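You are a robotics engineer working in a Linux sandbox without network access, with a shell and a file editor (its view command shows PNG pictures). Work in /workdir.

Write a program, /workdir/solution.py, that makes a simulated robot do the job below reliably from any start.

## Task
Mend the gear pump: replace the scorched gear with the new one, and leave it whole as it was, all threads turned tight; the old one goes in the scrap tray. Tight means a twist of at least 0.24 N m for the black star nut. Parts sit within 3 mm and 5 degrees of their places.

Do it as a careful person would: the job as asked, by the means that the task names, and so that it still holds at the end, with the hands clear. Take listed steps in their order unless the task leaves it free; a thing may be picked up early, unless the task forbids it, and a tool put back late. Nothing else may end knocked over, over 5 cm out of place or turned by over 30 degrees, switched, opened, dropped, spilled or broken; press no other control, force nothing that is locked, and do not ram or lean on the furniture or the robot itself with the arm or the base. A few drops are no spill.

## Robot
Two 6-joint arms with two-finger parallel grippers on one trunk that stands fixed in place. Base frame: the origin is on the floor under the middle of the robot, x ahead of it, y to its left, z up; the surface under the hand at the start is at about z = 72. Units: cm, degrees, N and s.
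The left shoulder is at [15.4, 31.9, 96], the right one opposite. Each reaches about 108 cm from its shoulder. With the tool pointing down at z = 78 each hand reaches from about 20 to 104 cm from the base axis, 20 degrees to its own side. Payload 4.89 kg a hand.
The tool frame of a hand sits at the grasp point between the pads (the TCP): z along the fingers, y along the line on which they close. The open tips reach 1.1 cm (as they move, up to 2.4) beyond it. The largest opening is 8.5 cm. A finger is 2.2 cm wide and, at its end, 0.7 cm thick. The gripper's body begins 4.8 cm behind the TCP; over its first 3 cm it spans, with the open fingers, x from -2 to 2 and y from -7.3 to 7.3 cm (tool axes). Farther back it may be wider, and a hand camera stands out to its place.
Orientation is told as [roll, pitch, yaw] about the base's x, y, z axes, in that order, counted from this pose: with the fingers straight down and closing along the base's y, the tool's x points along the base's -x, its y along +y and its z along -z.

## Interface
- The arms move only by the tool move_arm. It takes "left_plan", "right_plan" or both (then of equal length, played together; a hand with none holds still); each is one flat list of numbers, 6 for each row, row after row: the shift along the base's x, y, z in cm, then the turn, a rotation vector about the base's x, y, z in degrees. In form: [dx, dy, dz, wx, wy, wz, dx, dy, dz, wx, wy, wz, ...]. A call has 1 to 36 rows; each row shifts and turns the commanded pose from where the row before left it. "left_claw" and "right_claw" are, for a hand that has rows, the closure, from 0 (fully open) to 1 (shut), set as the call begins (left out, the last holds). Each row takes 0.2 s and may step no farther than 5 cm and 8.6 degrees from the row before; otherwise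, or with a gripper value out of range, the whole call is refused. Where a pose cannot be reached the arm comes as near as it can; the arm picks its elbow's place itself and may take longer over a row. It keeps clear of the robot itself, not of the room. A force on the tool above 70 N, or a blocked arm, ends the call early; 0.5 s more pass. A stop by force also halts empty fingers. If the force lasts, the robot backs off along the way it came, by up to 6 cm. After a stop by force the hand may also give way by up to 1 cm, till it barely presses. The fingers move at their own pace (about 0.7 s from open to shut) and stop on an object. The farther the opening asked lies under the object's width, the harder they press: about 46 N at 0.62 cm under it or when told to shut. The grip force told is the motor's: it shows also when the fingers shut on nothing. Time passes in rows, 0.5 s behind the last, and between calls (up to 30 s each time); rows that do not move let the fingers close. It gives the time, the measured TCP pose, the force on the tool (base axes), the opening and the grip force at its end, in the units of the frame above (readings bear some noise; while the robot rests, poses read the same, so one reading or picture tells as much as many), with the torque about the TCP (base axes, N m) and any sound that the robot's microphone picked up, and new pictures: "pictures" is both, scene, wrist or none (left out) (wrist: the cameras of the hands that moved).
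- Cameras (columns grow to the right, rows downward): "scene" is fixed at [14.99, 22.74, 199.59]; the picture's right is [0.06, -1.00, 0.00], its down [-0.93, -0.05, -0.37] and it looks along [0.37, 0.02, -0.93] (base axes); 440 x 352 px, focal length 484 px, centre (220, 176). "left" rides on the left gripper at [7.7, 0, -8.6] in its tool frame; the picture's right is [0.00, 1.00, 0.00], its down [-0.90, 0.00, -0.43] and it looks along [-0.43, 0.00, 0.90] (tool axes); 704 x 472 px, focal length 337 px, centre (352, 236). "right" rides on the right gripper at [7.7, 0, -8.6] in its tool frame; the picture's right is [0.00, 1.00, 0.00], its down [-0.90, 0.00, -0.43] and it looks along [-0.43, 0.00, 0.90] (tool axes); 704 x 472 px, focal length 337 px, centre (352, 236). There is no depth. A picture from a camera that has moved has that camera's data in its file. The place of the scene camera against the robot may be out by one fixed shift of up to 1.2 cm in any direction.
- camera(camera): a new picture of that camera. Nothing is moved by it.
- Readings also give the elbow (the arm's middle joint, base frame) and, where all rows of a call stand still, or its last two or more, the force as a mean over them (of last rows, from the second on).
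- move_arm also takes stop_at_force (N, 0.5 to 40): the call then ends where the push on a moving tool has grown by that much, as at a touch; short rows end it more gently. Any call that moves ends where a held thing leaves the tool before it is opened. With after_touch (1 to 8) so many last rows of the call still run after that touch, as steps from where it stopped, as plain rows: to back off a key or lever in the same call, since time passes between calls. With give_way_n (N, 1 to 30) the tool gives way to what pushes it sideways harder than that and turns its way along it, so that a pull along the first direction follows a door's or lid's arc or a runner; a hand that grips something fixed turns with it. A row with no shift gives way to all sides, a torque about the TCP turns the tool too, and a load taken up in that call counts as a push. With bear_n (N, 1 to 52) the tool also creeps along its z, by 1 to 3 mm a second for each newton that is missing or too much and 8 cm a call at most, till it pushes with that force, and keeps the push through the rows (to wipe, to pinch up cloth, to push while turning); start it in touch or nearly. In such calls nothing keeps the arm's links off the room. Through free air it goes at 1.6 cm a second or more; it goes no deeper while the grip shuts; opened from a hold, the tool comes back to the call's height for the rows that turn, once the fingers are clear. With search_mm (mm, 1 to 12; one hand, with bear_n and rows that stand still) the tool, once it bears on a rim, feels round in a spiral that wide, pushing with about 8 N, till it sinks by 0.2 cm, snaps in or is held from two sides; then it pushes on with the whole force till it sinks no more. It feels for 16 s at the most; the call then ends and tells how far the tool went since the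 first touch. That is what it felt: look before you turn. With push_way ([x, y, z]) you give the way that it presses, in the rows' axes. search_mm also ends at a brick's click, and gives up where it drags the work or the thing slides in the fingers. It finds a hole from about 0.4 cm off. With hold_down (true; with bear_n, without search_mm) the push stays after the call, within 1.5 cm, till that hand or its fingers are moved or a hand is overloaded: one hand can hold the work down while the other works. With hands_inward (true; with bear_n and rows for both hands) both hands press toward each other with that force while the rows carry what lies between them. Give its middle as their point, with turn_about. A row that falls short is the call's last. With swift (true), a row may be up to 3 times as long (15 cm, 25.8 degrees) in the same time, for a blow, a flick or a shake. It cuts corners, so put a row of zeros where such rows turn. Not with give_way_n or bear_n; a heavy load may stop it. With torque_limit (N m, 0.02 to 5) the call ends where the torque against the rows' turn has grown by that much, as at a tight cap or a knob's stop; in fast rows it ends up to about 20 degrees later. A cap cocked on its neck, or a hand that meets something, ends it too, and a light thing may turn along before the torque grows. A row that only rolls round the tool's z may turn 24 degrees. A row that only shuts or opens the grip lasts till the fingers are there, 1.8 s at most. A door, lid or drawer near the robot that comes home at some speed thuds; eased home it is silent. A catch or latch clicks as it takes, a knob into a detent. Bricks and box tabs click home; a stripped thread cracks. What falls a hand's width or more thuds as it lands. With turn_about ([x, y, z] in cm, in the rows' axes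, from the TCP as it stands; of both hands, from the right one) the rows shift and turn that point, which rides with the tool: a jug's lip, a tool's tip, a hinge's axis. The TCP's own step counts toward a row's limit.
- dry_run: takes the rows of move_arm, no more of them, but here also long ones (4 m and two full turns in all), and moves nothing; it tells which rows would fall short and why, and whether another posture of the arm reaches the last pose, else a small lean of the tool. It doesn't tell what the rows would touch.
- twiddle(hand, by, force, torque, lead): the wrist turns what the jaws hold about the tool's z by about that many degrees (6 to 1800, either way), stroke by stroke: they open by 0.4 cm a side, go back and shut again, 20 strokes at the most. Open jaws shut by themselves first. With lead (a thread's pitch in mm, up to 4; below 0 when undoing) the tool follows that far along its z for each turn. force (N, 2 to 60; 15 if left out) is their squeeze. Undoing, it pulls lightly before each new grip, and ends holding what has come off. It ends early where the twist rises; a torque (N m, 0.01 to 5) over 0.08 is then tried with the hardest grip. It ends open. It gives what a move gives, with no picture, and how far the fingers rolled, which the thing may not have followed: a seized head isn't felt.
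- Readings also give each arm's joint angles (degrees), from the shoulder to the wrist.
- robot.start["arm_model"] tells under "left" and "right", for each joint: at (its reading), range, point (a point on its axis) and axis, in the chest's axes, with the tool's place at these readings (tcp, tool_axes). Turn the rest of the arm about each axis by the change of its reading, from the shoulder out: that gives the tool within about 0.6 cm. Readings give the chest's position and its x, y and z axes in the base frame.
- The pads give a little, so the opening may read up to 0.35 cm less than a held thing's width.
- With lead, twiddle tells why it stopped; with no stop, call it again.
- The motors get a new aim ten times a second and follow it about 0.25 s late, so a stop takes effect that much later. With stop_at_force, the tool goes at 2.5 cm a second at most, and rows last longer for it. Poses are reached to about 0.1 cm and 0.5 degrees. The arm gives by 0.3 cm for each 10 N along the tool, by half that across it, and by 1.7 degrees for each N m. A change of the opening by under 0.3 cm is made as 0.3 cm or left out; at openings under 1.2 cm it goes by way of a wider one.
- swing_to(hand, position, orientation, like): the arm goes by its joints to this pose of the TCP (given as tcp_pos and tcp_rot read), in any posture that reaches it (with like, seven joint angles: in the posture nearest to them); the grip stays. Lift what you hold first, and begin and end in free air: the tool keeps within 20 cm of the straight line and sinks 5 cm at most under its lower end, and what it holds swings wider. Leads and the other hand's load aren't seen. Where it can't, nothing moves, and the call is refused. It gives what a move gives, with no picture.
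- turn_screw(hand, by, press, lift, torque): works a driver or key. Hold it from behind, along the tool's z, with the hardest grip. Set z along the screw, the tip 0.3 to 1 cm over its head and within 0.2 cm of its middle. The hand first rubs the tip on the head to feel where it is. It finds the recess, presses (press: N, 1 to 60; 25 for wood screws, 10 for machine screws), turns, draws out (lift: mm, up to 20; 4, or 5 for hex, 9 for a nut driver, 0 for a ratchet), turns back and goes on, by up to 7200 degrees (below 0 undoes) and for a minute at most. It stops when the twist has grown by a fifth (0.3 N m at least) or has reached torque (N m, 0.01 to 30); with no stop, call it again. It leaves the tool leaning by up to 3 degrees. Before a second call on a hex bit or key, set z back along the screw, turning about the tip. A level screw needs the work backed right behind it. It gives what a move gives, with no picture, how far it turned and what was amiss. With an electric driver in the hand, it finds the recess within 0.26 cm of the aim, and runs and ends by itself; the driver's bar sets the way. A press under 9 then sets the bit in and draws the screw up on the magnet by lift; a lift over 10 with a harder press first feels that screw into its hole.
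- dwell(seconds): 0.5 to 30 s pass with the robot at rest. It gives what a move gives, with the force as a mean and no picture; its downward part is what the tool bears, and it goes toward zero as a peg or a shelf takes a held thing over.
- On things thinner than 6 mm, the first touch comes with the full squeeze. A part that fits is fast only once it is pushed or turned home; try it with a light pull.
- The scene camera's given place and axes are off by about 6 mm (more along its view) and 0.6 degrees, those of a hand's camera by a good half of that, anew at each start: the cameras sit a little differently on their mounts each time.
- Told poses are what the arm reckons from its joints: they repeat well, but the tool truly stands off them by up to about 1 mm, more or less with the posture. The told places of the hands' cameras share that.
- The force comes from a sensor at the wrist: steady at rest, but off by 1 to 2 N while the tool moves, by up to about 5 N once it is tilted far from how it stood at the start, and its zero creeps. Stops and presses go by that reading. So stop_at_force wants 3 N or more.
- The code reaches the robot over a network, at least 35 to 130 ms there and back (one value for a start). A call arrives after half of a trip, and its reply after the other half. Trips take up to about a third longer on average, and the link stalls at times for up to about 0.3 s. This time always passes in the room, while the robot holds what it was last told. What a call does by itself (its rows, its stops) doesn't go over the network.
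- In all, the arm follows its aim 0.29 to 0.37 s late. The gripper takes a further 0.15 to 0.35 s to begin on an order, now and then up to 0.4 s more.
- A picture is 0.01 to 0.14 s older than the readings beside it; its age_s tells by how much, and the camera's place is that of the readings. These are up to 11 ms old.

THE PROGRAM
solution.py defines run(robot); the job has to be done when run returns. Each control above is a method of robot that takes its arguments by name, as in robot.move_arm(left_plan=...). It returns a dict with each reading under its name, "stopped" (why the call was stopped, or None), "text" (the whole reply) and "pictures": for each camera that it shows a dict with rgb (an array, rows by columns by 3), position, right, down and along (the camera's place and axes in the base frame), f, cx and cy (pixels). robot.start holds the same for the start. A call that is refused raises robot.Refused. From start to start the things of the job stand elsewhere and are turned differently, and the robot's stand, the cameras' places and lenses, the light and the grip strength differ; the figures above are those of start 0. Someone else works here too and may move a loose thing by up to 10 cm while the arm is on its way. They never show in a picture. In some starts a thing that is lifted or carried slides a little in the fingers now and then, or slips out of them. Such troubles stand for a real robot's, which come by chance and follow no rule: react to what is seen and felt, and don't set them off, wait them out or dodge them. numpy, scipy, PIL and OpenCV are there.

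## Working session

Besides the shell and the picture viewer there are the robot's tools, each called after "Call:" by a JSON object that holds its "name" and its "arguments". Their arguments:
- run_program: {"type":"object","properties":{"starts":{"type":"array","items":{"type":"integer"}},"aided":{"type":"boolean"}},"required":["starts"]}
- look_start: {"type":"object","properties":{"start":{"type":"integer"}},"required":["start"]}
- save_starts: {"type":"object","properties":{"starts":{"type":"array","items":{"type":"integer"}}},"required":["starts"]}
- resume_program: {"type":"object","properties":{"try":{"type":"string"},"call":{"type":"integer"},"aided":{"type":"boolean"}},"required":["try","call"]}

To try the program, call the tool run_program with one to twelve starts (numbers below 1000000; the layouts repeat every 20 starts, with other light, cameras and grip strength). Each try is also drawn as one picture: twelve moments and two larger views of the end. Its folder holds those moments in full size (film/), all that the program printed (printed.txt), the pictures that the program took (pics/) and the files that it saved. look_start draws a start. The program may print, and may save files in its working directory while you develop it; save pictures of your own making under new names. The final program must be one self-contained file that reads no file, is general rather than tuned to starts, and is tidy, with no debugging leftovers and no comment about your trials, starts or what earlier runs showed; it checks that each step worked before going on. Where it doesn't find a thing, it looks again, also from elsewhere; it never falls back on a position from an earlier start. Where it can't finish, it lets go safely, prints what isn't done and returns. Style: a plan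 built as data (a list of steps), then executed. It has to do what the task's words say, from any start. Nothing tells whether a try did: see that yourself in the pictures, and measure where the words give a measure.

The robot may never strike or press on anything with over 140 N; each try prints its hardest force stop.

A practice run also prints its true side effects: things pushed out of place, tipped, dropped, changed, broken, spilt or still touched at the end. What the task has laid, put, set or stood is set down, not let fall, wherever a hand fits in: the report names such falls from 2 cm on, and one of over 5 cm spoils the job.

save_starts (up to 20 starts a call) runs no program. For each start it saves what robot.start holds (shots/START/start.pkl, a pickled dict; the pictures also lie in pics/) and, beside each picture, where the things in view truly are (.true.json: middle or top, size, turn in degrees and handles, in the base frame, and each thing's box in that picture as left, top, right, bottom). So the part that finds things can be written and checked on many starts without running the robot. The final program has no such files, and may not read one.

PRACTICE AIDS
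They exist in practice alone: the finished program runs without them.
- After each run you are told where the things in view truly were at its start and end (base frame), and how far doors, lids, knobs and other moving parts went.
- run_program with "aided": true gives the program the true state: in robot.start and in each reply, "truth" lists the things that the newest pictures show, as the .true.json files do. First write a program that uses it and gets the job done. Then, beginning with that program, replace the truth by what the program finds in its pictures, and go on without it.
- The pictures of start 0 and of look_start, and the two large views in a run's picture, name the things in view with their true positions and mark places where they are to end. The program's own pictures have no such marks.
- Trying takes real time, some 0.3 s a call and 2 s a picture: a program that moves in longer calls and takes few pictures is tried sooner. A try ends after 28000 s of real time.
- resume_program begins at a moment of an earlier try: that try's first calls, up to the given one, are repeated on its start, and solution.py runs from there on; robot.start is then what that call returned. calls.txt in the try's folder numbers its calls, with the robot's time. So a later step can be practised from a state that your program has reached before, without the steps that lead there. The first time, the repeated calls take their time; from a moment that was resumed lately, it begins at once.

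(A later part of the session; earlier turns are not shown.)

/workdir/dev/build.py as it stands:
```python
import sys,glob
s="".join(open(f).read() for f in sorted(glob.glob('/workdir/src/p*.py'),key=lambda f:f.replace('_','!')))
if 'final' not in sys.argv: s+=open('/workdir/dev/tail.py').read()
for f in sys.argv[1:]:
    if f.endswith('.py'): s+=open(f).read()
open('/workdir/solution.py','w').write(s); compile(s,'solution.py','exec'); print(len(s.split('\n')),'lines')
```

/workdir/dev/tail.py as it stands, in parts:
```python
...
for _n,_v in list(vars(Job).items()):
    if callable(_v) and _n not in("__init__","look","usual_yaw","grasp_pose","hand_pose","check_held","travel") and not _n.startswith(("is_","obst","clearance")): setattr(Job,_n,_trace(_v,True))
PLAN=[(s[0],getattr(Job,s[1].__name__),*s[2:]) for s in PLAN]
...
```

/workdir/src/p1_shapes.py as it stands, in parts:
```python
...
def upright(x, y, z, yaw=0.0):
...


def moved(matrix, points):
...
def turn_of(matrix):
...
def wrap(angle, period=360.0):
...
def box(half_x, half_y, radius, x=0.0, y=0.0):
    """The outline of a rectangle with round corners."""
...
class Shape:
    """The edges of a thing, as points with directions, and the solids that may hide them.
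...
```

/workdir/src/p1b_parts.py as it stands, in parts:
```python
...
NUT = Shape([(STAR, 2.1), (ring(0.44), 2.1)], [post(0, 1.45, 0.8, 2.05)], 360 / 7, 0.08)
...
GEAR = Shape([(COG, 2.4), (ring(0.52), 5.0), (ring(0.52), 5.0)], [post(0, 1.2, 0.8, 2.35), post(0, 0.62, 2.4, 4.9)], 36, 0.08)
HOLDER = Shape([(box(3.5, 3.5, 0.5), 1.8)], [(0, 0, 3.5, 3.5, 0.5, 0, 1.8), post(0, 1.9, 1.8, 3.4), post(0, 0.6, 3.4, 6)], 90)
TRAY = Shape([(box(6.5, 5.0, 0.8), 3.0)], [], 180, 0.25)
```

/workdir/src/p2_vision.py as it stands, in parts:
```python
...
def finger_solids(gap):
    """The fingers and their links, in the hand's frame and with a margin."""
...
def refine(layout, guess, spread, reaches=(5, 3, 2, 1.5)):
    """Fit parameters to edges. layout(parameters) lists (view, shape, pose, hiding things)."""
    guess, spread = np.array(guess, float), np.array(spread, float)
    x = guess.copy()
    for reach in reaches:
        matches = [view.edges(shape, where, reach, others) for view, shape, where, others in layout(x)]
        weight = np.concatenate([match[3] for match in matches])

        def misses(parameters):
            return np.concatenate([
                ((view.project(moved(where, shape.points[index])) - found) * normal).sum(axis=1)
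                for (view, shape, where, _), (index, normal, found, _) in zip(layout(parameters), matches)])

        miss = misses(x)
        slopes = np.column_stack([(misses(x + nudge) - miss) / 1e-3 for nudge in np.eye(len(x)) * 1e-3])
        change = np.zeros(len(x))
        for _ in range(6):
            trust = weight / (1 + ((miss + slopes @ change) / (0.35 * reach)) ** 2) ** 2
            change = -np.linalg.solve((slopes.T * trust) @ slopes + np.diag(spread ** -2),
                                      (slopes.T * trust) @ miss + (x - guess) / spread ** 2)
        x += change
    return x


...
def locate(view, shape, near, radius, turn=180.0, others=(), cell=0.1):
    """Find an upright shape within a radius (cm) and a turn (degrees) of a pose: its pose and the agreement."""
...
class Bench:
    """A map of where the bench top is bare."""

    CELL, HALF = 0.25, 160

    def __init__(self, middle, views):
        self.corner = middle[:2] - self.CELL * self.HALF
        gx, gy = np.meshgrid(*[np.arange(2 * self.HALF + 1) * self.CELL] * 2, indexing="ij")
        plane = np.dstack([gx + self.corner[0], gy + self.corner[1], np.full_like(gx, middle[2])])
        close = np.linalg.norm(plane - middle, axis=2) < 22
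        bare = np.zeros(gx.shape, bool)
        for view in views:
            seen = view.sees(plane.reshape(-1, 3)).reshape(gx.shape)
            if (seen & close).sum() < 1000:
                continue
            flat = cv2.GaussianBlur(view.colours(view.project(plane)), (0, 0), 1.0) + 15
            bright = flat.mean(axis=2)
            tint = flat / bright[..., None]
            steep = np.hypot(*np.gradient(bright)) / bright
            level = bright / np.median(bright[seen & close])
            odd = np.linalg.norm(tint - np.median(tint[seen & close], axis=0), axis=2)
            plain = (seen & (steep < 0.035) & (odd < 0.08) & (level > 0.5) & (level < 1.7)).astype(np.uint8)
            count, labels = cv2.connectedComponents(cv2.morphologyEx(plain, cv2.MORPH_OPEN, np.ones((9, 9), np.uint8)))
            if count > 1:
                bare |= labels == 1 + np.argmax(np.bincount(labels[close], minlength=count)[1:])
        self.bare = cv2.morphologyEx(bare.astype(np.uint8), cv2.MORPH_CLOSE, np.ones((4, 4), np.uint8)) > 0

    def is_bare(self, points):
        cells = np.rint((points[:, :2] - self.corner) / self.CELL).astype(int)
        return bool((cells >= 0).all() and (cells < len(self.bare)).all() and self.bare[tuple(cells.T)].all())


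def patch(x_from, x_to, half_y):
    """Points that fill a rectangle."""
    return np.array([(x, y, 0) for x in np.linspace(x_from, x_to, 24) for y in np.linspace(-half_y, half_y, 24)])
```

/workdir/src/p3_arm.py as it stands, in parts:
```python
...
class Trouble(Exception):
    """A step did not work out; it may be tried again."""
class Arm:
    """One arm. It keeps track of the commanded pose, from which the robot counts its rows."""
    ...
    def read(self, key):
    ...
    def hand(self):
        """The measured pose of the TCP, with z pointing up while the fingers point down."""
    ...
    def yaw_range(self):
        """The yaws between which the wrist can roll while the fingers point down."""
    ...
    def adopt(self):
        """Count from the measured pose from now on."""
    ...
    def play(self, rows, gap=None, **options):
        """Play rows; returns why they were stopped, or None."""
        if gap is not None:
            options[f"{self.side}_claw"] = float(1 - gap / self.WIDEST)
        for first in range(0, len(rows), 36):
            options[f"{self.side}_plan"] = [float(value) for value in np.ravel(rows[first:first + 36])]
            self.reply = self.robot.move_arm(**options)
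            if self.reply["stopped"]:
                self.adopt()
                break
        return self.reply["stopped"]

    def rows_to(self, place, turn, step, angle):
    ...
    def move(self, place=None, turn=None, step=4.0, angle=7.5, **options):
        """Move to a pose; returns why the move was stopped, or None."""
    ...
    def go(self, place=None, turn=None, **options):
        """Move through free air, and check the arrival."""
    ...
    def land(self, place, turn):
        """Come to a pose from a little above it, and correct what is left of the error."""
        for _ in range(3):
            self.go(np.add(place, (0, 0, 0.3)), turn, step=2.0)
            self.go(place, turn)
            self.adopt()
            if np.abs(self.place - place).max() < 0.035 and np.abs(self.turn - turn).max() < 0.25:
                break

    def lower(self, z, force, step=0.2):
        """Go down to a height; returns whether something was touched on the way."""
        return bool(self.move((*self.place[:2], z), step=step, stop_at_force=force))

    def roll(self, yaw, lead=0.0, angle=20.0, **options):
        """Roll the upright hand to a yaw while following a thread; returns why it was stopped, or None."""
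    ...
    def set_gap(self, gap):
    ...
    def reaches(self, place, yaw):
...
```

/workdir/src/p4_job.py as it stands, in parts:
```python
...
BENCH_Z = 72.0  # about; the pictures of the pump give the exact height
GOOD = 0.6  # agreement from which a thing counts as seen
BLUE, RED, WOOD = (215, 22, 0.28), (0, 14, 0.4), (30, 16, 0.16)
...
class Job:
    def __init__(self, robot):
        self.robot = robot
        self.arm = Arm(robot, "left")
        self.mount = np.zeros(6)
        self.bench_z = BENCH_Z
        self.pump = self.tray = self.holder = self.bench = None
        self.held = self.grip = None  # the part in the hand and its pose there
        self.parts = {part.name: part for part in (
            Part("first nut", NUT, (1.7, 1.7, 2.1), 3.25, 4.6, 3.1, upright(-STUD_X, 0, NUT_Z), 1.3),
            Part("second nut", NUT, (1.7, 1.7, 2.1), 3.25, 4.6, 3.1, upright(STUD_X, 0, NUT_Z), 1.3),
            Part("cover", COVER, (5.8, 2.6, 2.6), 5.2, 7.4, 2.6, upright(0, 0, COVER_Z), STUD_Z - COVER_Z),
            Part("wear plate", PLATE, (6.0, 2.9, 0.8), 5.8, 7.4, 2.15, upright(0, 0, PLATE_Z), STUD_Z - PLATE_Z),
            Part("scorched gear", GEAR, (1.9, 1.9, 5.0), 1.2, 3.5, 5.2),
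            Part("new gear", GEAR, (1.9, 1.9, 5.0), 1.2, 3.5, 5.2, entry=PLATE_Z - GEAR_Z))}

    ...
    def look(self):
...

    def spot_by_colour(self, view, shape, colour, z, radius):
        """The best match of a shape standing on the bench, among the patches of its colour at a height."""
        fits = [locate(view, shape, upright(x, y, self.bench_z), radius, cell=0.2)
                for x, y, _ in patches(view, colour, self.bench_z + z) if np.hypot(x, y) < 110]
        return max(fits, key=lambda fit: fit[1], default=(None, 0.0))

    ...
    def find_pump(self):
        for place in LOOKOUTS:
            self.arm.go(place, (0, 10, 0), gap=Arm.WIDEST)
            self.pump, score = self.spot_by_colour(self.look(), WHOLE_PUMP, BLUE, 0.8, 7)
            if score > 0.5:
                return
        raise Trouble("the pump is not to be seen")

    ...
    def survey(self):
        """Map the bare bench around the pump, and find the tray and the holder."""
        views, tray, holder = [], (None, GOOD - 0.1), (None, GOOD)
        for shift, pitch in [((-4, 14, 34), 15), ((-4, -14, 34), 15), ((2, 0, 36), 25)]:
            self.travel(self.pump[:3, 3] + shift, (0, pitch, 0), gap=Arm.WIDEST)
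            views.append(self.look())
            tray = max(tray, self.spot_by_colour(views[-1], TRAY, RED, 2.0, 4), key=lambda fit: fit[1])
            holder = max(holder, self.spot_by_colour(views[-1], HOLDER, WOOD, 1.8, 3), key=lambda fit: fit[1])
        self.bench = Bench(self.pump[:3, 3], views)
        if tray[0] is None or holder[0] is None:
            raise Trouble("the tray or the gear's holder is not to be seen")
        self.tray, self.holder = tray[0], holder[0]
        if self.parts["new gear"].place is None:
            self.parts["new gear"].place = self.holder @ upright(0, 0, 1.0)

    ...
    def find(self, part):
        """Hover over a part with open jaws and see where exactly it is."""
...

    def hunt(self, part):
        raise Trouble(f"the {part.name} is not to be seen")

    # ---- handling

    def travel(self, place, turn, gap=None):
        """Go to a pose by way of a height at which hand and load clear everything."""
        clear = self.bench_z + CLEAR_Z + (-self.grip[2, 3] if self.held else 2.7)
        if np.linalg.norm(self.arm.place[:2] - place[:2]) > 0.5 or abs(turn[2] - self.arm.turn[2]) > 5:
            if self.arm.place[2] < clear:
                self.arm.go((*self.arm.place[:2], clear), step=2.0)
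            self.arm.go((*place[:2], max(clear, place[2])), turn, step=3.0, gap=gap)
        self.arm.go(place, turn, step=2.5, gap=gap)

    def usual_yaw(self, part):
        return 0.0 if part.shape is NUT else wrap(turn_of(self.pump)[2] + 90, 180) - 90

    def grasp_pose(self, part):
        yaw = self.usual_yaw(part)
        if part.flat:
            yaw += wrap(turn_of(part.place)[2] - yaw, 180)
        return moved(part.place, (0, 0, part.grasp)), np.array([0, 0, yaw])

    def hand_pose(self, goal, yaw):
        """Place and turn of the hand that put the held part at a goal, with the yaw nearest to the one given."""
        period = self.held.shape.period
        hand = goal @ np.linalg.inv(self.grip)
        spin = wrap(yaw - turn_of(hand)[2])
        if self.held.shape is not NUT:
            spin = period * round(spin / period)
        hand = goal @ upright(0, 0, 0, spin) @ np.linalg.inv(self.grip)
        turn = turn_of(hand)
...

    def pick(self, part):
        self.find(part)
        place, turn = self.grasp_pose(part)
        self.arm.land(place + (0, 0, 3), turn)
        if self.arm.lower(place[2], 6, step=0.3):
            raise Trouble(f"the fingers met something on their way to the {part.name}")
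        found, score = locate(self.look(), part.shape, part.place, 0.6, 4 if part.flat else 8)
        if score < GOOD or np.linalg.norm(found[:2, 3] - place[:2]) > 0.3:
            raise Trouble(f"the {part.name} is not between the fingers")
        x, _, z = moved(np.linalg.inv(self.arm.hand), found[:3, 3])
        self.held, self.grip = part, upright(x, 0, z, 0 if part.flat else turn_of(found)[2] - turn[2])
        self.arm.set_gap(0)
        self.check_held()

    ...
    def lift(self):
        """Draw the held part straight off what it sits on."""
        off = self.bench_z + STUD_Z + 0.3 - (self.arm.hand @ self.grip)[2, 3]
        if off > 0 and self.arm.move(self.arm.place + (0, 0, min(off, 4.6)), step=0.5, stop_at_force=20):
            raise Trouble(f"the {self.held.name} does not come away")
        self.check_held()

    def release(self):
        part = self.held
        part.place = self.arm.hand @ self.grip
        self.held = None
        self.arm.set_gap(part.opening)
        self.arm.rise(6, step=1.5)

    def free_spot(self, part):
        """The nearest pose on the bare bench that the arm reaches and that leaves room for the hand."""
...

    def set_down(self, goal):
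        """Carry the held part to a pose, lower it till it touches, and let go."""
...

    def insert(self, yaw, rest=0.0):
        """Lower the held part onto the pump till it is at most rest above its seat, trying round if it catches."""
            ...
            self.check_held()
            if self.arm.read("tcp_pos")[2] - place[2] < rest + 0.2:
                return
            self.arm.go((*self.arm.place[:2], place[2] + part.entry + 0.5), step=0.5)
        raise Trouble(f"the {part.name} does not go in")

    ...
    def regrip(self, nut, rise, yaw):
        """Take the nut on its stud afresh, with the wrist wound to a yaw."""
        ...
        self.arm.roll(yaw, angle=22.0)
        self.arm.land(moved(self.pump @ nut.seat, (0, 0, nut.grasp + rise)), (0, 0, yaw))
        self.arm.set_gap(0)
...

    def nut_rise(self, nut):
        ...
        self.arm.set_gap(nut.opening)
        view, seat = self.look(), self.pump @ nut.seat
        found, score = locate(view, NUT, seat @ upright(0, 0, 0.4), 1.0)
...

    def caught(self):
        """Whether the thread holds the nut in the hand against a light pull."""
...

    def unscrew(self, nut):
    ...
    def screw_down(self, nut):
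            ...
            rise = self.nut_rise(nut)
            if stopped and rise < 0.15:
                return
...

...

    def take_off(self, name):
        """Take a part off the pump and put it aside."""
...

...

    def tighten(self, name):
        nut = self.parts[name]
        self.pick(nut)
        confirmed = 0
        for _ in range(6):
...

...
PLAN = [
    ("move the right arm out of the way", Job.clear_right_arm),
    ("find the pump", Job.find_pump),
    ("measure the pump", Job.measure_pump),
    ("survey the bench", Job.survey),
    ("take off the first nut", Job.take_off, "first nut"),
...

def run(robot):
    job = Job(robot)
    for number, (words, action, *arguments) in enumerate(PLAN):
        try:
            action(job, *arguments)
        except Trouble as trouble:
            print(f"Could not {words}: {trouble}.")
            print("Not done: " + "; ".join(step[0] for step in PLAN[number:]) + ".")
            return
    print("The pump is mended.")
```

View /workdir/view/m1.png

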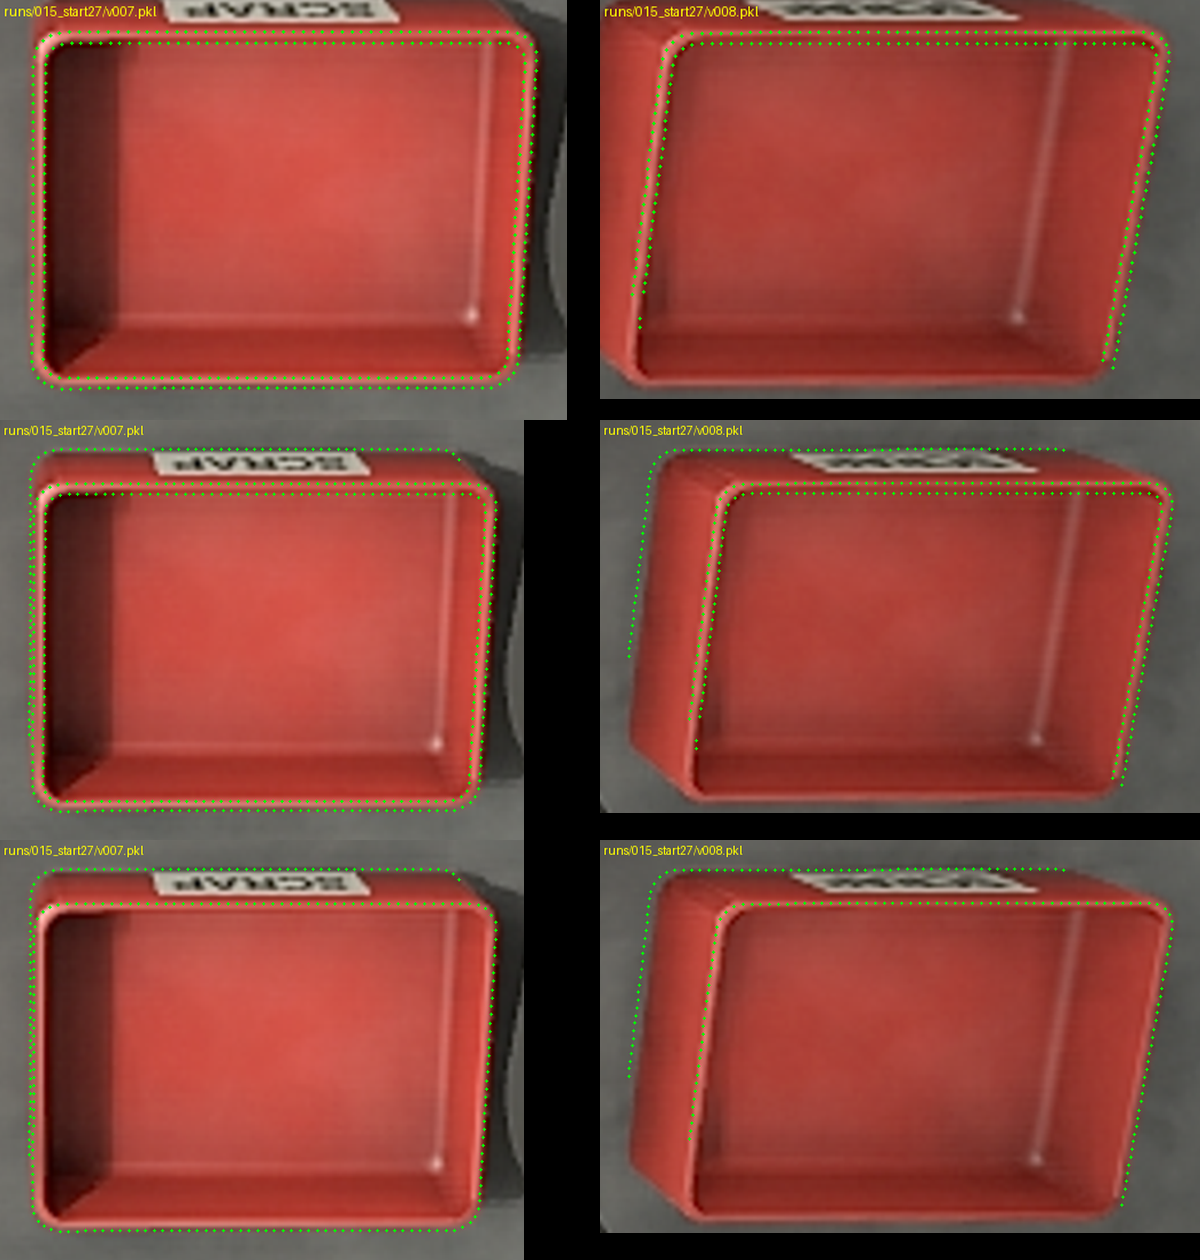

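```bash
cd /workdir && python - <<'E'
import re
def sub(f,a,b,n=1):
    s=open(f).read(); assert s.count(a)>=1,(f,a); open(f,'w').write(s.replace(a,b,n))
sub('src/p1b_parts.py',"TRAY = Shape([(box(6.5, 5.0, 0.8), 3.0)], [], 180, 0.25)","TRAY = Shape([(box(6.44, 4.94, 0.8), 3.0), (box(6.15, 4.65, 0.55), 3.0)], [], 180, 0.25)")
A='src/p3_arm.py'
sub(A,'''            if self.reply["stopped"]:
                self.adopt()
                break
        return self.reply["stopped"]
''','''            if self.reply["stopped"]:
                self.adopt()
                break
        return self.reply["stopped"]
''')
sub(A,'''        """Come to a pose from a little above it, and correct what is left of the error."""
        for _ in range(3):
            self.go(np.add(place, (0, 0, 0.3)), turn, step=2.0)
            self.go(place, turn)
            self.adopt()
            if np.abs(self.place - place).max() < 0.035 and np.abs(self.turn - turn).max() < 0.25:
                break

    def lower(self, z, force, step=0.2):
        """Go down to a height; returns whether something was touched on the way."""
        return bool(self.move((*self.place[:2], z), step=step, stop_at_force=force))
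''','''        """Come to a pose by a short slanting step, which the arm follows best, and correct what is left."""
        for _ in range(3):
            self.go(np.add(place, (0.22, 0.22, 0.1)), turn, step=2.0)
            self.go(place, turn)
            off, skew = self.read("tcp_pos") - place, wrap(self.read("tcp_rot") - turn)
            if np.abs(off[:2]).max() < 0.045 and np.abs(skew).max() < 0.45:
                break
            self.place = self.place + off * (0.7, 0.7, 0)
            self.turn = self.turn + np.where(np.abs(skew) < 0.45, 0, 0.7 * skew)

    def lower(self, z, force, step=0.2):
        """Go straight down to a height; returns whether something was touched on the way."""
        place, turn = self.place, self.turn
        touched = bool(self.move((*place[:2], z), step=step, stop_at_force=force))
        self.place, self.turn = np.array([*place[:2], self.place[2]]), turn
        return touched
''')
V='src/p2_vision.py'
sub(V,'''    """A map of where the bench top is bare."""''','''    """A map of where the bench top is bare, and of the free air in front of it."""''')
sub(V,'''np.ones((4, 4), np.uint8)) > 0

    def is_bare(self, points):
        cells = np.rint((points[:, :2] - self.corner) / self.CELL).astype(int)
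        return bool((cells >= 0).all() and (cells < len(self.bare)).all() and self.bare[tuple(cells.T)].all())
''','''np.ones((4, 4), np.uint8)) > 0
        self.open = self.bare | ((np.cumsum(self.bare, axis=0) == 0) & self.bare.any(axis=0))

    def cells(self, points):
        return tuple(np.clip(np.rint((points[:, :2] - self.corner) / self.CELL).astype(int), 0, 2 * self.HALF).T)
''')
sub(V,'''def patch(x_from, x_to, half_y):
    """Points that fill a rectangle."""
    return np.array([(x, y, 0) for x in np.linspace(x_from, x_to, 24) for y in np.linspace(-half_y, half_y, 24)])
''','''def patch(half_x, half_y, x=0.0, y=0.0, z=0.0):
    """Points that fill a level rectangle."""
    return np.array([(x + dx, y + dy, z) for dx in np.linspace(-half_x, half_x, 2 + int(2 * half_x))
                     for dy in np.linspace(-half_y, half_y, 2 + int(2 * half_y))])


def hand_underside(gap):
    """Points on the undersides of the fingers, the gripper's body and the camera, in the hand's frame."""
    return np.vstack([patch(2.5, 3.0, -7.7, 0, 5.5), *[patch(half_x, half_y, x, y, bottom)
                      for x, y, half_x, half_y, _, bottom, _ in finger_solids(gap)]])
''')
J='src/p4_job.py'
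sub(J,"GOOD = 0.6 ","GOOD = 0.55 ")
sub(J,"(None, GOOD - 0.1), (None, GOOD)","(None, GOOD), (None, 0.8)")
sub(J,"if np.hypot(x, y) < 110]","if np.hypot(x - near[0], y - near[1]) < within]")
sub(J,"def spot_by_colour(self, view, shape, colour, z, radius):","def spot_by_colour(self, view, shape, colour, z, radius, near, within):")
sub(J,"WHOLE_PUMP, BLUE, 0.8, 7)","WHOLE_PUMP, BLUE, 0.8, 7, (0, 0), 110)")
sub(J,"TRAY, RED, 2.0, 4)","TRAY, RED, 2.0, 4, middle, 40)")
sub(J,"HOLDER, WOOD, 1.8, 3)","HOLDER, WOOD, 1.8, 3, middle, 40)")
sub(J,"        for shift, pitch in [((-4, 14, 34), 15)","        middle = self.pump[:3, 3]\n        for shift, pitch in [((-4, 14, 34), 15)")
s=open(J).read()
a=s.index("    def free_spot"); b=s.index("    def set_down")
s=s[:a]+'''    def obstacles(self, part):
        """Pose and size of every known thing but this part."""
        return [(self.pump, (7.7, 4.8, 0.9)), (self.pump, (6.5, 4.3, 11.4)), (self.tray, (6.5, 5.0, 3.0)),
                (self.holder, (3.5, 3.5, 1.8)),
                *[(other.place, other.size) for other in self.parts.values() if other is not part]]

    def crowding(self, part, points, margin):
        """How many of these points come near a known thing, or stand over something unknown."""
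        near, known = np.zeros((2, len(points)), bool)
        for where, size in self.obstacles(part):
            apart = np.abs(moved(np.linalg.inv(where), points)) - size
            near |= (apart < margin).all(axis=1)
            known |= (apart[:, :2] < 4).all(axis=1)
        return int((near | ~(known | self.bench.open[self.bench.cells(points)])).sum())

    def free_spot(self, part):
        """The nearest pose on the bare bench that the arm reaches and that leaves room for the hand."""
        yaw = self.usual_yaw(part)
        ground = patch(part.size[0] + 1.5, part.opening / 2 + 1.5)
        room = np.vstack([ground, hand_underside(part.opening) + (0, 0, part.grasp)])
        shifts = [(x, y) for x in range(-30, 31, 2) for y in range(-30, 31, 2)]
        for x, y in sorted(shifts, key=lambda shift: np.hypot(*shift)):
            spot = upright(self.pump[0, 3] + x, self.pump[1, 3] + y, self.bench_z, yaw)
            if (self.bench.bare[self.bench.cells(moved(spot, ground))].all()
                    and not self.crowding(part, moved(spot, room), 2.0)
                    and all(self.arm.reaches(moved(spot, (dx, 0, part.grasp - 1)), yaw) for dx in (0, -2))):
                return spot
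        raise Trouble(f"there is no room to put the {part.name} down")

'''+s[b:]
s=s.replace("if other is not part]]","if other is not part and other.place is not None]]")
s=s.replace("self.arm.land(moved(self.pump @ nut.seat, (0, 0, nut.grasp + rise)), (0, 0, yaw))","self.arm.go(moved(self.pump @ nut.seat, (0, 0, nut.grasp + rise)), (0, 0, yaw))")
a=s.index("        view, seat = self.look(), self.pump @ nut.seat"); b=s.index("    def caught")
s=s[:a]+'''        view, seat, rise = self.look(), self.pump @ nut.seat, 0.4
        eye = view.camera[:3, 3]
        for radius in (1.0, 0.3):
            found, score = locate(view, NUT, seat @ upright(0, 0, rise), radius)
            ray = moved(found, (0, 0, 2.1)) - eye
            rise = eye[2] + ray[2] * ((seat[:2, 3] - eye[:2]) @ ray[:2]) / (ray[:2] @ ray[:2]) - 2.1 - seat[2, 3]
        if score < GOOD:
            raise Trouble(f"the {nut.name} is not on its stud")
        return rise

'''+s[b:]
s=s.replace("if stopped and rise < 0.15:","if stopped and rise < 0.2:")
s=s.replace("        for _ in range(6):\n            self.regrip(nut, 0, 70)","        for _ in range(10):\n            self.regrip(nut, 0, 70)")
open(J,'w').write(s)
s=open('dev/tail.py').read()
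s=s.replace('"check_held","travel")','"check_held","travel","crowding")')
open('dev/tail.py','w').write(s)
E
python dev/build.py
```

```text
1046 lines
```

Call:
{"name": "run_program", "arguments": {"starts": [27], "aided": true}}

```text
start 27: the program ran to its end; ended at 306 s after 184 calls; force stops 0; side effects: none; picture: runs/017_start27/film.png
truly, at the start (base frame, cm): new gear middle [54.6, 10.9, 75.5], turned -78.0 degrees; bronze wear plate middle [44.5, 25.0, 78.6], turned -90.0 degrees; gear pump cover middle [44.5, 25.0, 80.3], turned -90.0 degrees; black star nut middle [44.5, 29.7, 82.3], turned -90.0 degrees; black star nut middle [44.5, 20.3, 82.3], turned -90.0 degrees; scrap top [55.0, 47.0, 72.4], turned -90.0 degrees; scrap tray middle [55.0, 47.0, 73.5], turned -90.0 degrees; wooden gear holder middle [54.6, 10.9, 72.9], turned -78.0 degrees; gear pump leaflet middle [72.9, 29.3, 85.3], turned -93.0 degrees; thin blue hose middle [44.2, -17.7, 72.4]; thin blue hose middle [54.9, -17.7, 72.4]
truly, at the end (base frame, cm): steel drive gear middle [44.5, 26.6, 78.3], turned -90.0 degrees; new gear middle [54.6, 10.9, 75.5], turned -78.0 degrees; bronze wear plate middle [44.5, 25.0, 78.6], turned -90.0 degrees; gear pump cover middle [38.3, 44.6, 73.3], turned -78.0 degrees; black star nut middle [34.4, 20.9, 73.0], turned -172.0 degrees; black star nut middle [34.5, 10.9, 73.0], turned -158.0 degrees; scorched gear middle [44.5, 23.4, 78.3], turned -72.0 degrees; scrap tray middle [55.0, 47.0, 73.5], turned -90.0 degrees; gear pump leaflet middle [72.9, 29.3, 85.3], turned -93.0 degrees; wooden gear holder middle [54.6, 10.9, 72.9], turned -78.0 degrees; blue hose coupler middle [41.9, -28.2, 72.8], turned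 -127.0 degrees; blue hose coupler middle [35.8, -28.2, 72.8], turned -146.0 degrees; blue hose coupler middle [46.5, -28.2, 72.8], turned -146.0 degrees; blue hose coupler middle [31.2, -28.2, 72.8], turned -127.0 degrees; blue hose coupler middle [52.6, -28.2, 72.8], turned -127.0 degrees
Could not take off the cover: a move was stopped (stopped in row 8 (left hand): the held thing left the tool; the commanded pose is now the measured one).
Not done: take off the cover; take off the wear plate; inspect the gears; put the scorched gear in the scrap tray; inspect the empty pocket; fit the new gear; fit the wear plate; fit the cover; screw on the second nut; screw on the first nut; tighten the second nut; tighten the first nut; withdraw and check the pump.
```

```bash
cd /workdir && tail -n 42 runs/017_start27/log.txt | cut -c1-260; grep -n "nut_rise ->" runs/017_start27/log.txt
```

```text
   #158 t272  p[44.41 20.34 87.47] r[ 0.  -0.1 -0.3] F[ 0.2 -1.1 -0.7] Tz-0.04 g3.24/35.6 HELD [-0.01 -0.04 -2.07] yaw -158.0 tilt 0
   #159 t274  p[34.42 11.02 87.5 ] r[ 0.  -0.1 -0.3] F[ 0.4 -0.8 -0.1] Tz0.0 g3.24/36.5 HELD [-0.02 -0.02 -2.1 ] yaw -158.0 tilt 0
   #160 t276  p[34.39 10.98 79.21] r[ 0.  -0.1 -0.3] F[ 0.4 -0.8  0.3] Tz-0.01 g3.24/36.4 HELD [-0.09  0.02 -2.11] yaw -158.0 tilt 0
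   > check_grip()
    PIC v022 #161
     = locate( NUT <[34.4  10.98 76.14] [ 0.  -0.1 -0.3]> 0.15) -> (<[34.16 10.96 76.14] [  0.   -0.1 -17. ]>, 0.56) 
     = locate( NUT <[34.16 10.96 76.14] [  0.   -0.1 -17. ]> 1.20 180) -> (<[34.14 10.95 76.14] [  0.   -0.1 -16.3]>, 0.59) 
    = locate_in_hand( NUT <[ 0.    0.   -3.07] [0. 0. 0.]>) -> (<[-0.13  0.01 -3.27] [ -0.    0.6 -16. ]>, 0.76) 
   #162 t277  p[34.5  11.01 79.42] r[-0.1 -0.6 -0.3] F[-0.1 -0.6  0. ] Tz-0.01 g3.24/35.9 HELD [-0.02 -0.01 -2.12] yaw -158.0 tilt 1
   #163 t279 stop_a=5 p[34.56 10.96 76.19] r[-0.1 -0.6 -0.3] F[ 0.9 -0.5  0. ] Tz-0.02 g3.24/36.2 HELD [-0.08 -0.06 -2.09] yaw -158.0 tilt 1
   #164 t281 stop_a=4 p[34.56 10.96 75.14] r[-0.1 -0.6 -0.3] F[ 0.1 -0.9  0.8] Tz0.0 g3.24/35.6 HELD [-0.08 -0.06 -2.04] yaw -158.0 tilt 1 stopped in row 10 (left hand): the force on the tool changed by as much as was asked; the commanded pose now lies on the 
   > release()
    #165 t283 left_c=0.46 p[34.56 10.96 75.14] r[-0.1 -0.6 -0.3] F[-0.2 -0.9  0.7] Tz-0.01 g4.63/0.1 
    #166 t285  p[34.52 10.97 81.09] r[-0.1 -0.6 -0.3] F[ 0.   0.  -0.4] Tz-0.03 g4.63/0.1 
   PIC v023 #167
   = locate( NUT <[34.45 11.02 71.88] [0. 0. 0.]> 1.50 180) -> (<[34.47 10.97 71.88] [  0.    0.  -16.8]>, 0.85) 
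 > take_off( cover)
  > free_spot( cover)
  = free_spot -> <[36.45 43.02 71.88] [  0.    0.  -89.9]> 
  > pick( cover)
   > find( cover)
    #171 t286  p[34.53 11.   86.84] r[-0.1 -0.6 -0.3] F[-0.1 -0.9 -0.7] Tz-0.04 g4.63/0.1 
    #172 t290 left_c=0.13 p[44.5  25.12 87.47] r[ -0.3  -0.1 -90.1] F[ 0.  -1.  -0.6] Tz-0.01 g7.44/0.1 
    #173 t291 left_c=0.13 p[44.48 25.09 87.45] r[ -0.3  -0.1 -90.1] F[-0.1 -0.9 -0.5] Tz-0.02 g7.44/0.2 
    PIC v024 #174
    = locate( COVER <[44.45 25.02 78.88] [  0.    0.  -89.9]> 2.00 15) -> (<[44.47 25.01 78.88] [  0.    0.  -89.9]>, 0.81) 
   #175 t292  p[44.68 25.24 84.55] r[ -0.3  -0.1 -90.1] F[ 0.2 -1.1  0.8] Tz0.01 g7.44/0.2 
   #176 t293  p[44.55 25.03 84.44] r[ -0.2  -0.1 -90.1] F[ 0.1 -0.7  0.5] Tz-0.02 g7.44/0.0 
   #177 t294  p[44.68 25.23 84.54] r[ -0.3  -0.1 -90.1] F[-0.3 -0.6  0. ] Tz-0.03 g7.44/0.0 
   #178 t295  p[44.46 24.98 84.48] r[ -0.2  -0.1 -90.1] F[ 0.2 -0.6  0. ] Tz-0.01 g7.44/0.0 
   #179 t298 stop_a=6 p[44.44 24.97 81.46] r[ -0.2  -0.1 -90.1] F[ 0.2 -0.8  0.9] Tz0.01 g7.44/0.1 
   PIC v025 #180
   = locate( COVER <[44.47 25.01 78.88] [  0.    0.  -89.9]> 0.60 4) -> (<[44.47 25.02 78.88] [  0.    0.  -89.9]>, 0.79) 
   #181 t300 left_c=1.00 p[44.42 24.97 81.46] r[ -0.2  -0.1 -90. ] F[-0.2  0.1  0.4] Tz0.0 g5.21/35.7 HELD [-0.03 -0.02 -1.16] yaw -90.0 tilt 0
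  > lift()
   #182 t302 stop_a=20 p[44.4  24.99 85.11] r[ -0.2  -0.1 -90.1] F[ 0.4 -0.5 -4.2] Tz-0.04 g5.21/35.9 HELD [-0.01  0.   -1.11] yaw -90.0 tilt 0
  > set_down( <[36.45 43.02 71.88] [  0.    0.  -89.9]>)
   #183 t303  p[44.43 24.98 86.76] r[ -0.2  -0.1 -90.1] F[-0.3 -0.4 -4. ] Tz-0.02 g5.21/35.9 HELD [-0.02 -0.03 -1.16] yaw -90.0 tilt 0
   #184 t306  p[36.38 42.95 86.71] r[  0.   -0.1 -90.1] F[ 0.5 -0.6  0. ] Tz-0.02 g4.15/0.1 HELD [ -1.68   1.92 -13.41] yaw -78.0 tilt 0 heard: thud stopped in row 8 (left hand): the held thing left the tool; the commanded pose is now the measured one
  !! set_down Trouble('a move was stopped (stopped in row 8 (left hand): the held thing left the tool; the commanded pose is now the measured one)')
 !! take_off Trouble('a move was stopped (stopped in row 8 (left hand): the held thing left the tool; the commanded pose is now the measured one)')
 END mount [ 0.01 -0.12 -0.12  0.19  0.12 -0.06] pump <[44.45 25.02 71.88] [  0.    0.  -89.9]>
109:   = nut_rise -> 0.21 
127:   = nut_rise -> 0.37 
145:   = nut_rise -> 0.61 
209:   = nut_rise -> 0.22 
227:   = nut_rise -> 0.40 
249:   = nut_rise -> 0.64 
```

View /workdir/runs/017_start27/film.png

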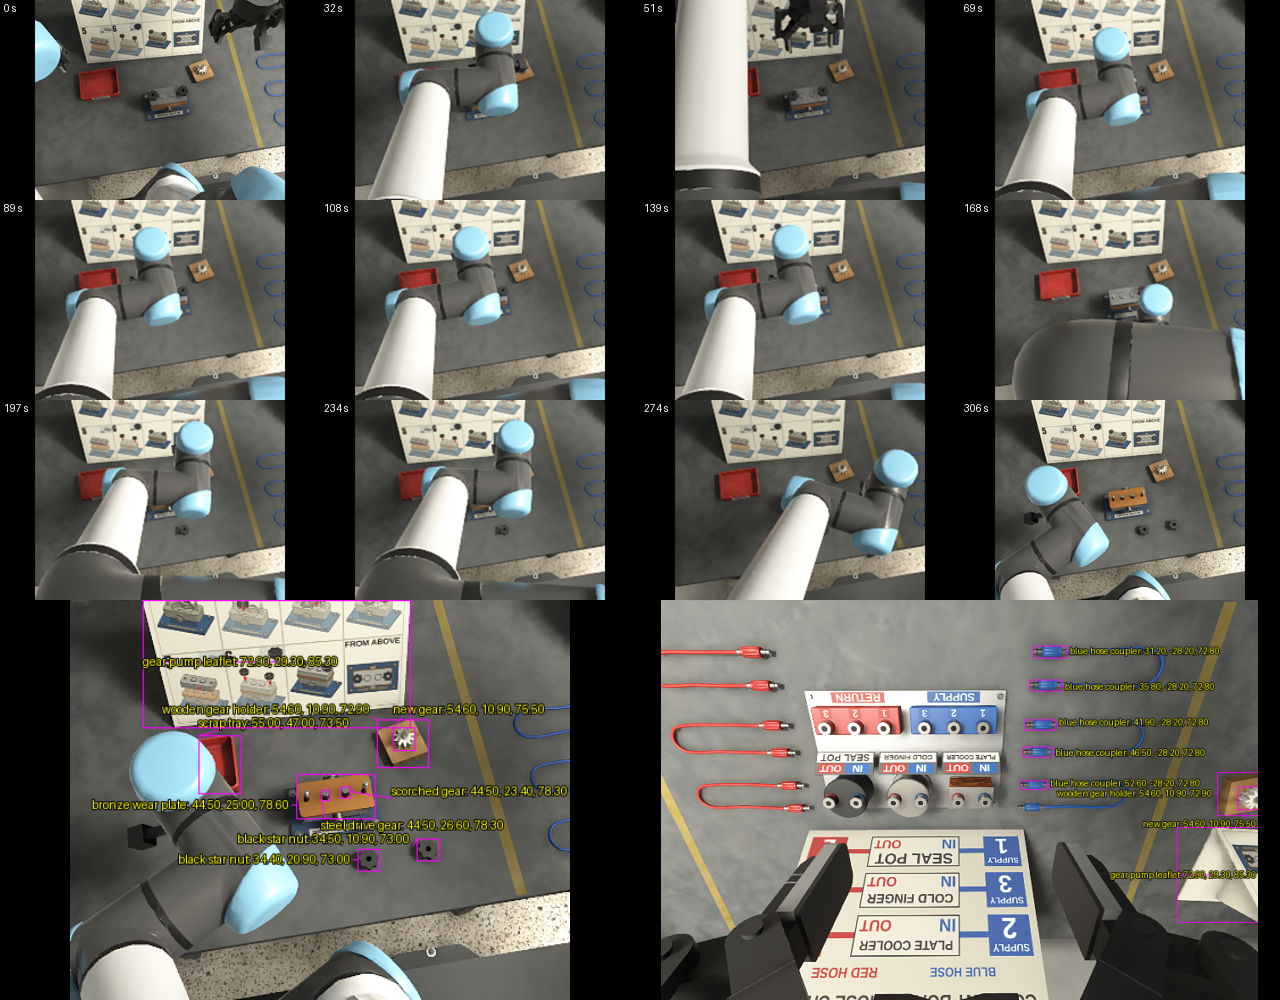

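```bash
cd /workdir
python - <<'E'
J='src/p4_job.py'
s=open(J).read()
def rep(a,b):
    global s
    assert s.count(a)==1,(s.count(a),a); s=s.replace(a,b)
rep('''        self.held = self.grip = None  # the part in the hand and its pose there
''','''        self.held = self.grip = None  # the part in the hand and its pose there
        self.aloft = False  # whether the hand alone bears that part
''')
rep('''    def hunt(self, part):
        raise Trouble(f"the {part.name} is not to be seen")
''','''    def hunt(self, part):
        """Look from higher up for a part that has been moved or has fallen."""
        x, y = part.place[:2, 3]
        others = [other.place[:2, 3] for other in self.parts.values()
                  if other is not part and other.shape is part.shape and other.place is not None]
        for dx, dy in [(5, 0), (7, 8), (7, -8), (-2, 0)]:
            self.travel(np.array([x + dx, y + dy, self.bench_z + 22]), (0, 22, 0), gap=Arm.WIDEST)
            view = self.look()
            fits = [locate(view, part.shape, upright(x + a, y + b, self.bench_z), 4.5, cell=0.15)
                    for a in (-9, 0, 9) for b in (-9, 0, 9)]
            if part.shape is GEAR:
                holder, score = self.spot_by_colour(view, HOLDER, WOOD, 1.8, 3, self.pump[:3, 3], 45)
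                if score > 0.8:
                    self.holder = holder
                    fits.append(locate(view, GEAR, holder @ upright(0, 0, 1.0), 0.5))
            fits = [fit for fit in fits if all(np.linalg.norm(fit[0][:2, 3] - other) > 2 for other in others)]
            found, score = max(fits, key=lambda fit: fit[1], default=(None, 0.0))
            if score > GOOD:
                part.place = found
                return
        raise Trouble(f"the {part.name} is not to be seen")

    def find_tray(self):
        for shift, pitch in [((0, 0, 18), 0), ((2, 0, 30), 22), ((-4, -8, 30), 15)]:
            self.travel(self.tray[:3, 3] + shift, (0, pitch, 0))
            tray, score = self.spot_by_colour(self.look(), TRAY, RED, 2.0, 4, self.tray[:3, 3], 20)
            if score > GOOD - 0.05:
                self.tray = tray
                return
        raise Trouble("the scrap tray is not to be seen")
''')
rep('''            raise Trouble(f"the {self.held.name} does not come away")
''','''            raise Trouble(f"the {self.held.name} does not come away")
        self.aloft = True
''')
rep('''        self.held = None
        self.arm.set_gap(part.opening)
        self.arm.rise(6, step=1.5)
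''','''        self.held, self.aloft = None, False
        self.arm.set_gap(part.opening)
        self.arm.rise(6, step=1.5)

    def recover(self):
        """Get into a state from which a step can begin again."""
        self.arm.play([np.zeros(6)] * 4)
        if self.held and not (self.aloft and abs(self.arm.gap - self.held.width) < 0.4):
            self.arm.set_gap(self.held.opening)
            if self.aloft:
                self.held.place = upright(*(self.arm.hand @ self.grip)[:3, 3], turn_of(self.arm.hand @ self.grip)[2])
            self.held, self.aloft = None, False
        self.arm.move((*self.arm.place[:2], max(self.arm.place[2], self.bench_z + 18)), step=1.5)
''')
a=s.index("    def take_off(self"); b=s.index("    def tighten(")
s=s[:a]+'''    def on_pump(self, part):
        x, y, z = moved(np.linalg.inv(self.pump), part.place[:3, 3])
        return abs(x) < 8 and abs(y) < 5 and z > 2

    def take_off(self, name):
        """Take a part off the pump and put it aside."""
        part = self.parts[name]
        if not self.held:
            self.find(part)
            if not self.on_pump(part):
                return
            self.pick(part)
            if part.shape is NUT:
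                self.unscrew(part)
            self.lift()
        self.set_down(self.free_spot(part))

    def scrap(self, name):
        if not self.held:
            self.find(self.parts[name])
            self.pick(self.parts[name])
            self.lift()
        self.find_tray()
        self.set_down(self.tray @ upright(0, 0, 0.4))

    def put_on(self, name):
        """Fetch a part and fit it to the pump."""
        part = self.parts[name]
        if not self.held:
            self.find(part)
            self.pick(part)
            self.lift()
        if part.shape is NUT:
            self.travel(moved(self.pump @ part.seat, (0, 0, part.grasp + 3.1)), (0, 0, 0))
            self.arm.roll(self.arm.yaw_range[1])
            self.insert(self.arm.turn[2], rest=0.8)
            self.screw_down(part)
        else:
            self.insert(self.usual_yaw(part))
        self.release()
        part.place = self.pump @ part.seat
        found, score = locate(self.look(), part.shape, part.place, 0.6, 6 if part.flat else 180)
        if score < GOOD or np.linalg.norm(found[:2, 3] - part.place[:2, 3]) > 0.25:
            raise Trouble(f"the {name} does not sit in its place")

'''+s[b:]
rep('''    def pick(self, part):
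        self.find(part)
''','''    def pick(self, part):
''')
rep('''        self.pick(nut)
        confirmed''','''        self.find(nut)
        self.pick(nut)
        confirmed''')
rep('''rest + 0.2:
                return
''','''rest + 0.2:
                part.place, self.aloft = seat @ upright(0, 0, rest), False
                return
''')
a=s.index("def run(robot)")
s=s[:a]+'''def run(robot):
    job = Job(robot)
    for number, (words, action, *arguments) in enumerate(PLAN):
        for _ in range(4):
            try:
                action(job, *arguments)
                break
            except Trouble as trouble:
                print(f"Trouble with the step to {words}: {trouble}.")
                job.recover()
        else:
            print("Not done: " + "; ".join(step[0] for step in PLAN[number:]) + ".")
            return
    print("The pump is mended.")
'''
open(J,'w').write(s)
s=open('dev/tail.py').read()
s=s.replace('"travel","crowding")','"travel","crowding","on_pump")')
open('dev/tail.py','w').write(s)
E
python dev/build.py
```

```text
1103 lines
```

Call:
{"name": "run_program", "arguments": {"starts": [27,21], "aided": true}}

```text
start 27: the program ran to its end; ended at 344 s after 211 calls; force stops 0; side effects: gp plate is still touched; picture: runs/018_start27/film.png
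truly, at the start (base frame, cm): new gear middle [54.6, 10.9, 75.5], turned -78.0 degrees; bronze wear plate middle [44.5, 25.0, 78.6], turned -90.0 degrees; gear pump cover middle [44.5, 25.0, 80.3], turned -90.0 degrees; black star nut middle [44.5, 29.7, 82.3], turned -90.0 degrees; black star nut middle [44.5, 20.3, 82.3], turned -90.0 degrees; scrap top [55.0, 47.0, 72.4], turned -90.0 degrees; scrap tray middle [55.0, 47.0, 73.5], turned -90.0 degrees; wooden gear holder middle [54.6, 10.9, 72.9], turned -78.0 degrees; gear pump leaflet middle [72.9, 29.3, 85.3], turned -93.0 degrees; thin blue hose middle [44.2, -17.7, 72.4]; thin blue hose middle [54.9, -17.7, 72.4]
truly, at the end (base frame, cm): steel drive gear middle [44.5, 26.6, 78.3], turned -90.0 degrees; new gear middle [54.6, 10.9, 75.5], turned -78.0 degrees; bronze wear plate middle [44.5, 25.0, 88.3], turned -90.0 degrees; gear pump cover middle [36.5, 43.1, 73.3], turned -90.0 degrees; black star nut middle [34.4, 21.0, 73.0], turned -172.0 degrees; black star nut middle [34.5, 11.0, 73.0], turned -159.0 degrees; scorched gear middle [44.5, 23.4, 78.3], turned -72.0 degrees; wooden gear holder middle [54.6, 10.9, 72.9], turned -78.0 degrees; gear pump leaflet middle [72.9, 29.3, 85.3], turned -93.0 degrees; blue hose coupler middle [41.9, -28.2, 72.8], turned -127.0 degrees; blue hose coupler middle [35.8, -28.2, 72.8], turned -146.0 degrees; blue hose coupler middle [46.5, -28.2, 72.8], turned -146.0 degrees; blue hose coupler middle [31.2, -28.2, 72.8], turned -127.0 degrees; blue hose coupler middle [52.6, -28.2, 72.8], turned -127.0 degrees
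Trouble with the step to take off the wear plate: there is no room to put the wear plate down.
Trouble with the step to take off the wear plate: there is no room to put the wear plate down.
Trouble with the step to take off the wear plate: there is no room to put the wear plate down.
Trouble with the step to take off the wear plate: there is no room to put the wear plate down.
Not done: take off the wear plate; inspect the gears; put the scorched gear in the scrap tray; inspect the empty pocket; fit the new gear; fit the wear plate; fit the cover; screw on the second nut; screw on the first nut; tighten the second nut; tighten the first nut; withdraw and check the pump.

start 21: the program ran to its end; ended at 827 s after 511 calls; force stops 0; side effects: none; picture: runs/018_start21/film.png
truly, at the start (base frame, cm): new gear middle [55.9, 0.5, 75.5], turned -51.0 degrees; bronze wear plate middle [49.5, 20.0, 78.6], turned -90.0 degrees; gear pump cover middle [49.5, 20.0, 80.3], turned -90.0 degrees; black star nut middle [49.5, 24.7, 82.3], turned -90.0 degrees; black star nut middle [49.5, 15.3, 82.3], turned -90.0 degrees; scrap top [60.0, 42.0, 72.4], turned -90.0 degrees; wooden gear holder middle [55.9, 0.5, 72.9], turned -51.0 degrees; thin blue hose middle [49.2, -22.7, 72.4]; thin blue hose middle [38.5, -22.7, 72.4]; thin blue hose middle [59.9, -22.7, 72.4]; gear pump leaflet middle [78.2, 27.2, 85.3], turned -89.0 degrees; scrap tray middle [60.0, 42.0, 73.5], turned -90.0 degrees
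truly, at the end (base frame, cm): bronze wear plate middle [49.5, 20.0, 78.6], turned -90.0 degrees; gear pump cover middle [49.5, 20.0, 80.3], turned -90.0 degrees; black star nut middle [49.5, 24.7, 82.3], turned -21.0 degrees; black star nut middle [49.5, 15.3, 82.3], turned -25.0 degrees; scorched gear middle [59.8, 43.0, 74.9], turned -57.0 degrees; scrap top [60.0, 42.0, 72.4], turned -90.0 degrees; wooden gear holder middle [55.9, 0.5, 72.9], turned -51.0 degrees; scrap tray middle [60.0, 42.0, 73.5], turned -90.0 degrees; gear pump leaflet middle [78.2, 27.2, 85.3], turned -89.0 degrees; blue hose coupler middle [40.8, -33.2, 72.8], turned -146.0 degrees; blue hose coupler middle [36.2, -33.2, 72.8], turned -127.0 degrees; blue hose coupler middle [46.9, -33.2, 72.8], turned -127.0 degrees; blue hose coupler middle [51.5, -33.2, 72.8], turned -146.0 degrees; blue hose coupler middle [57.6, -33.2, 72.8], turned -127.0 degrees; thin blue hose middle [38.5, -22.7, 72.4]
Trouble with the step to fit the cover: the cover does not come away.
The pump is mended.
```

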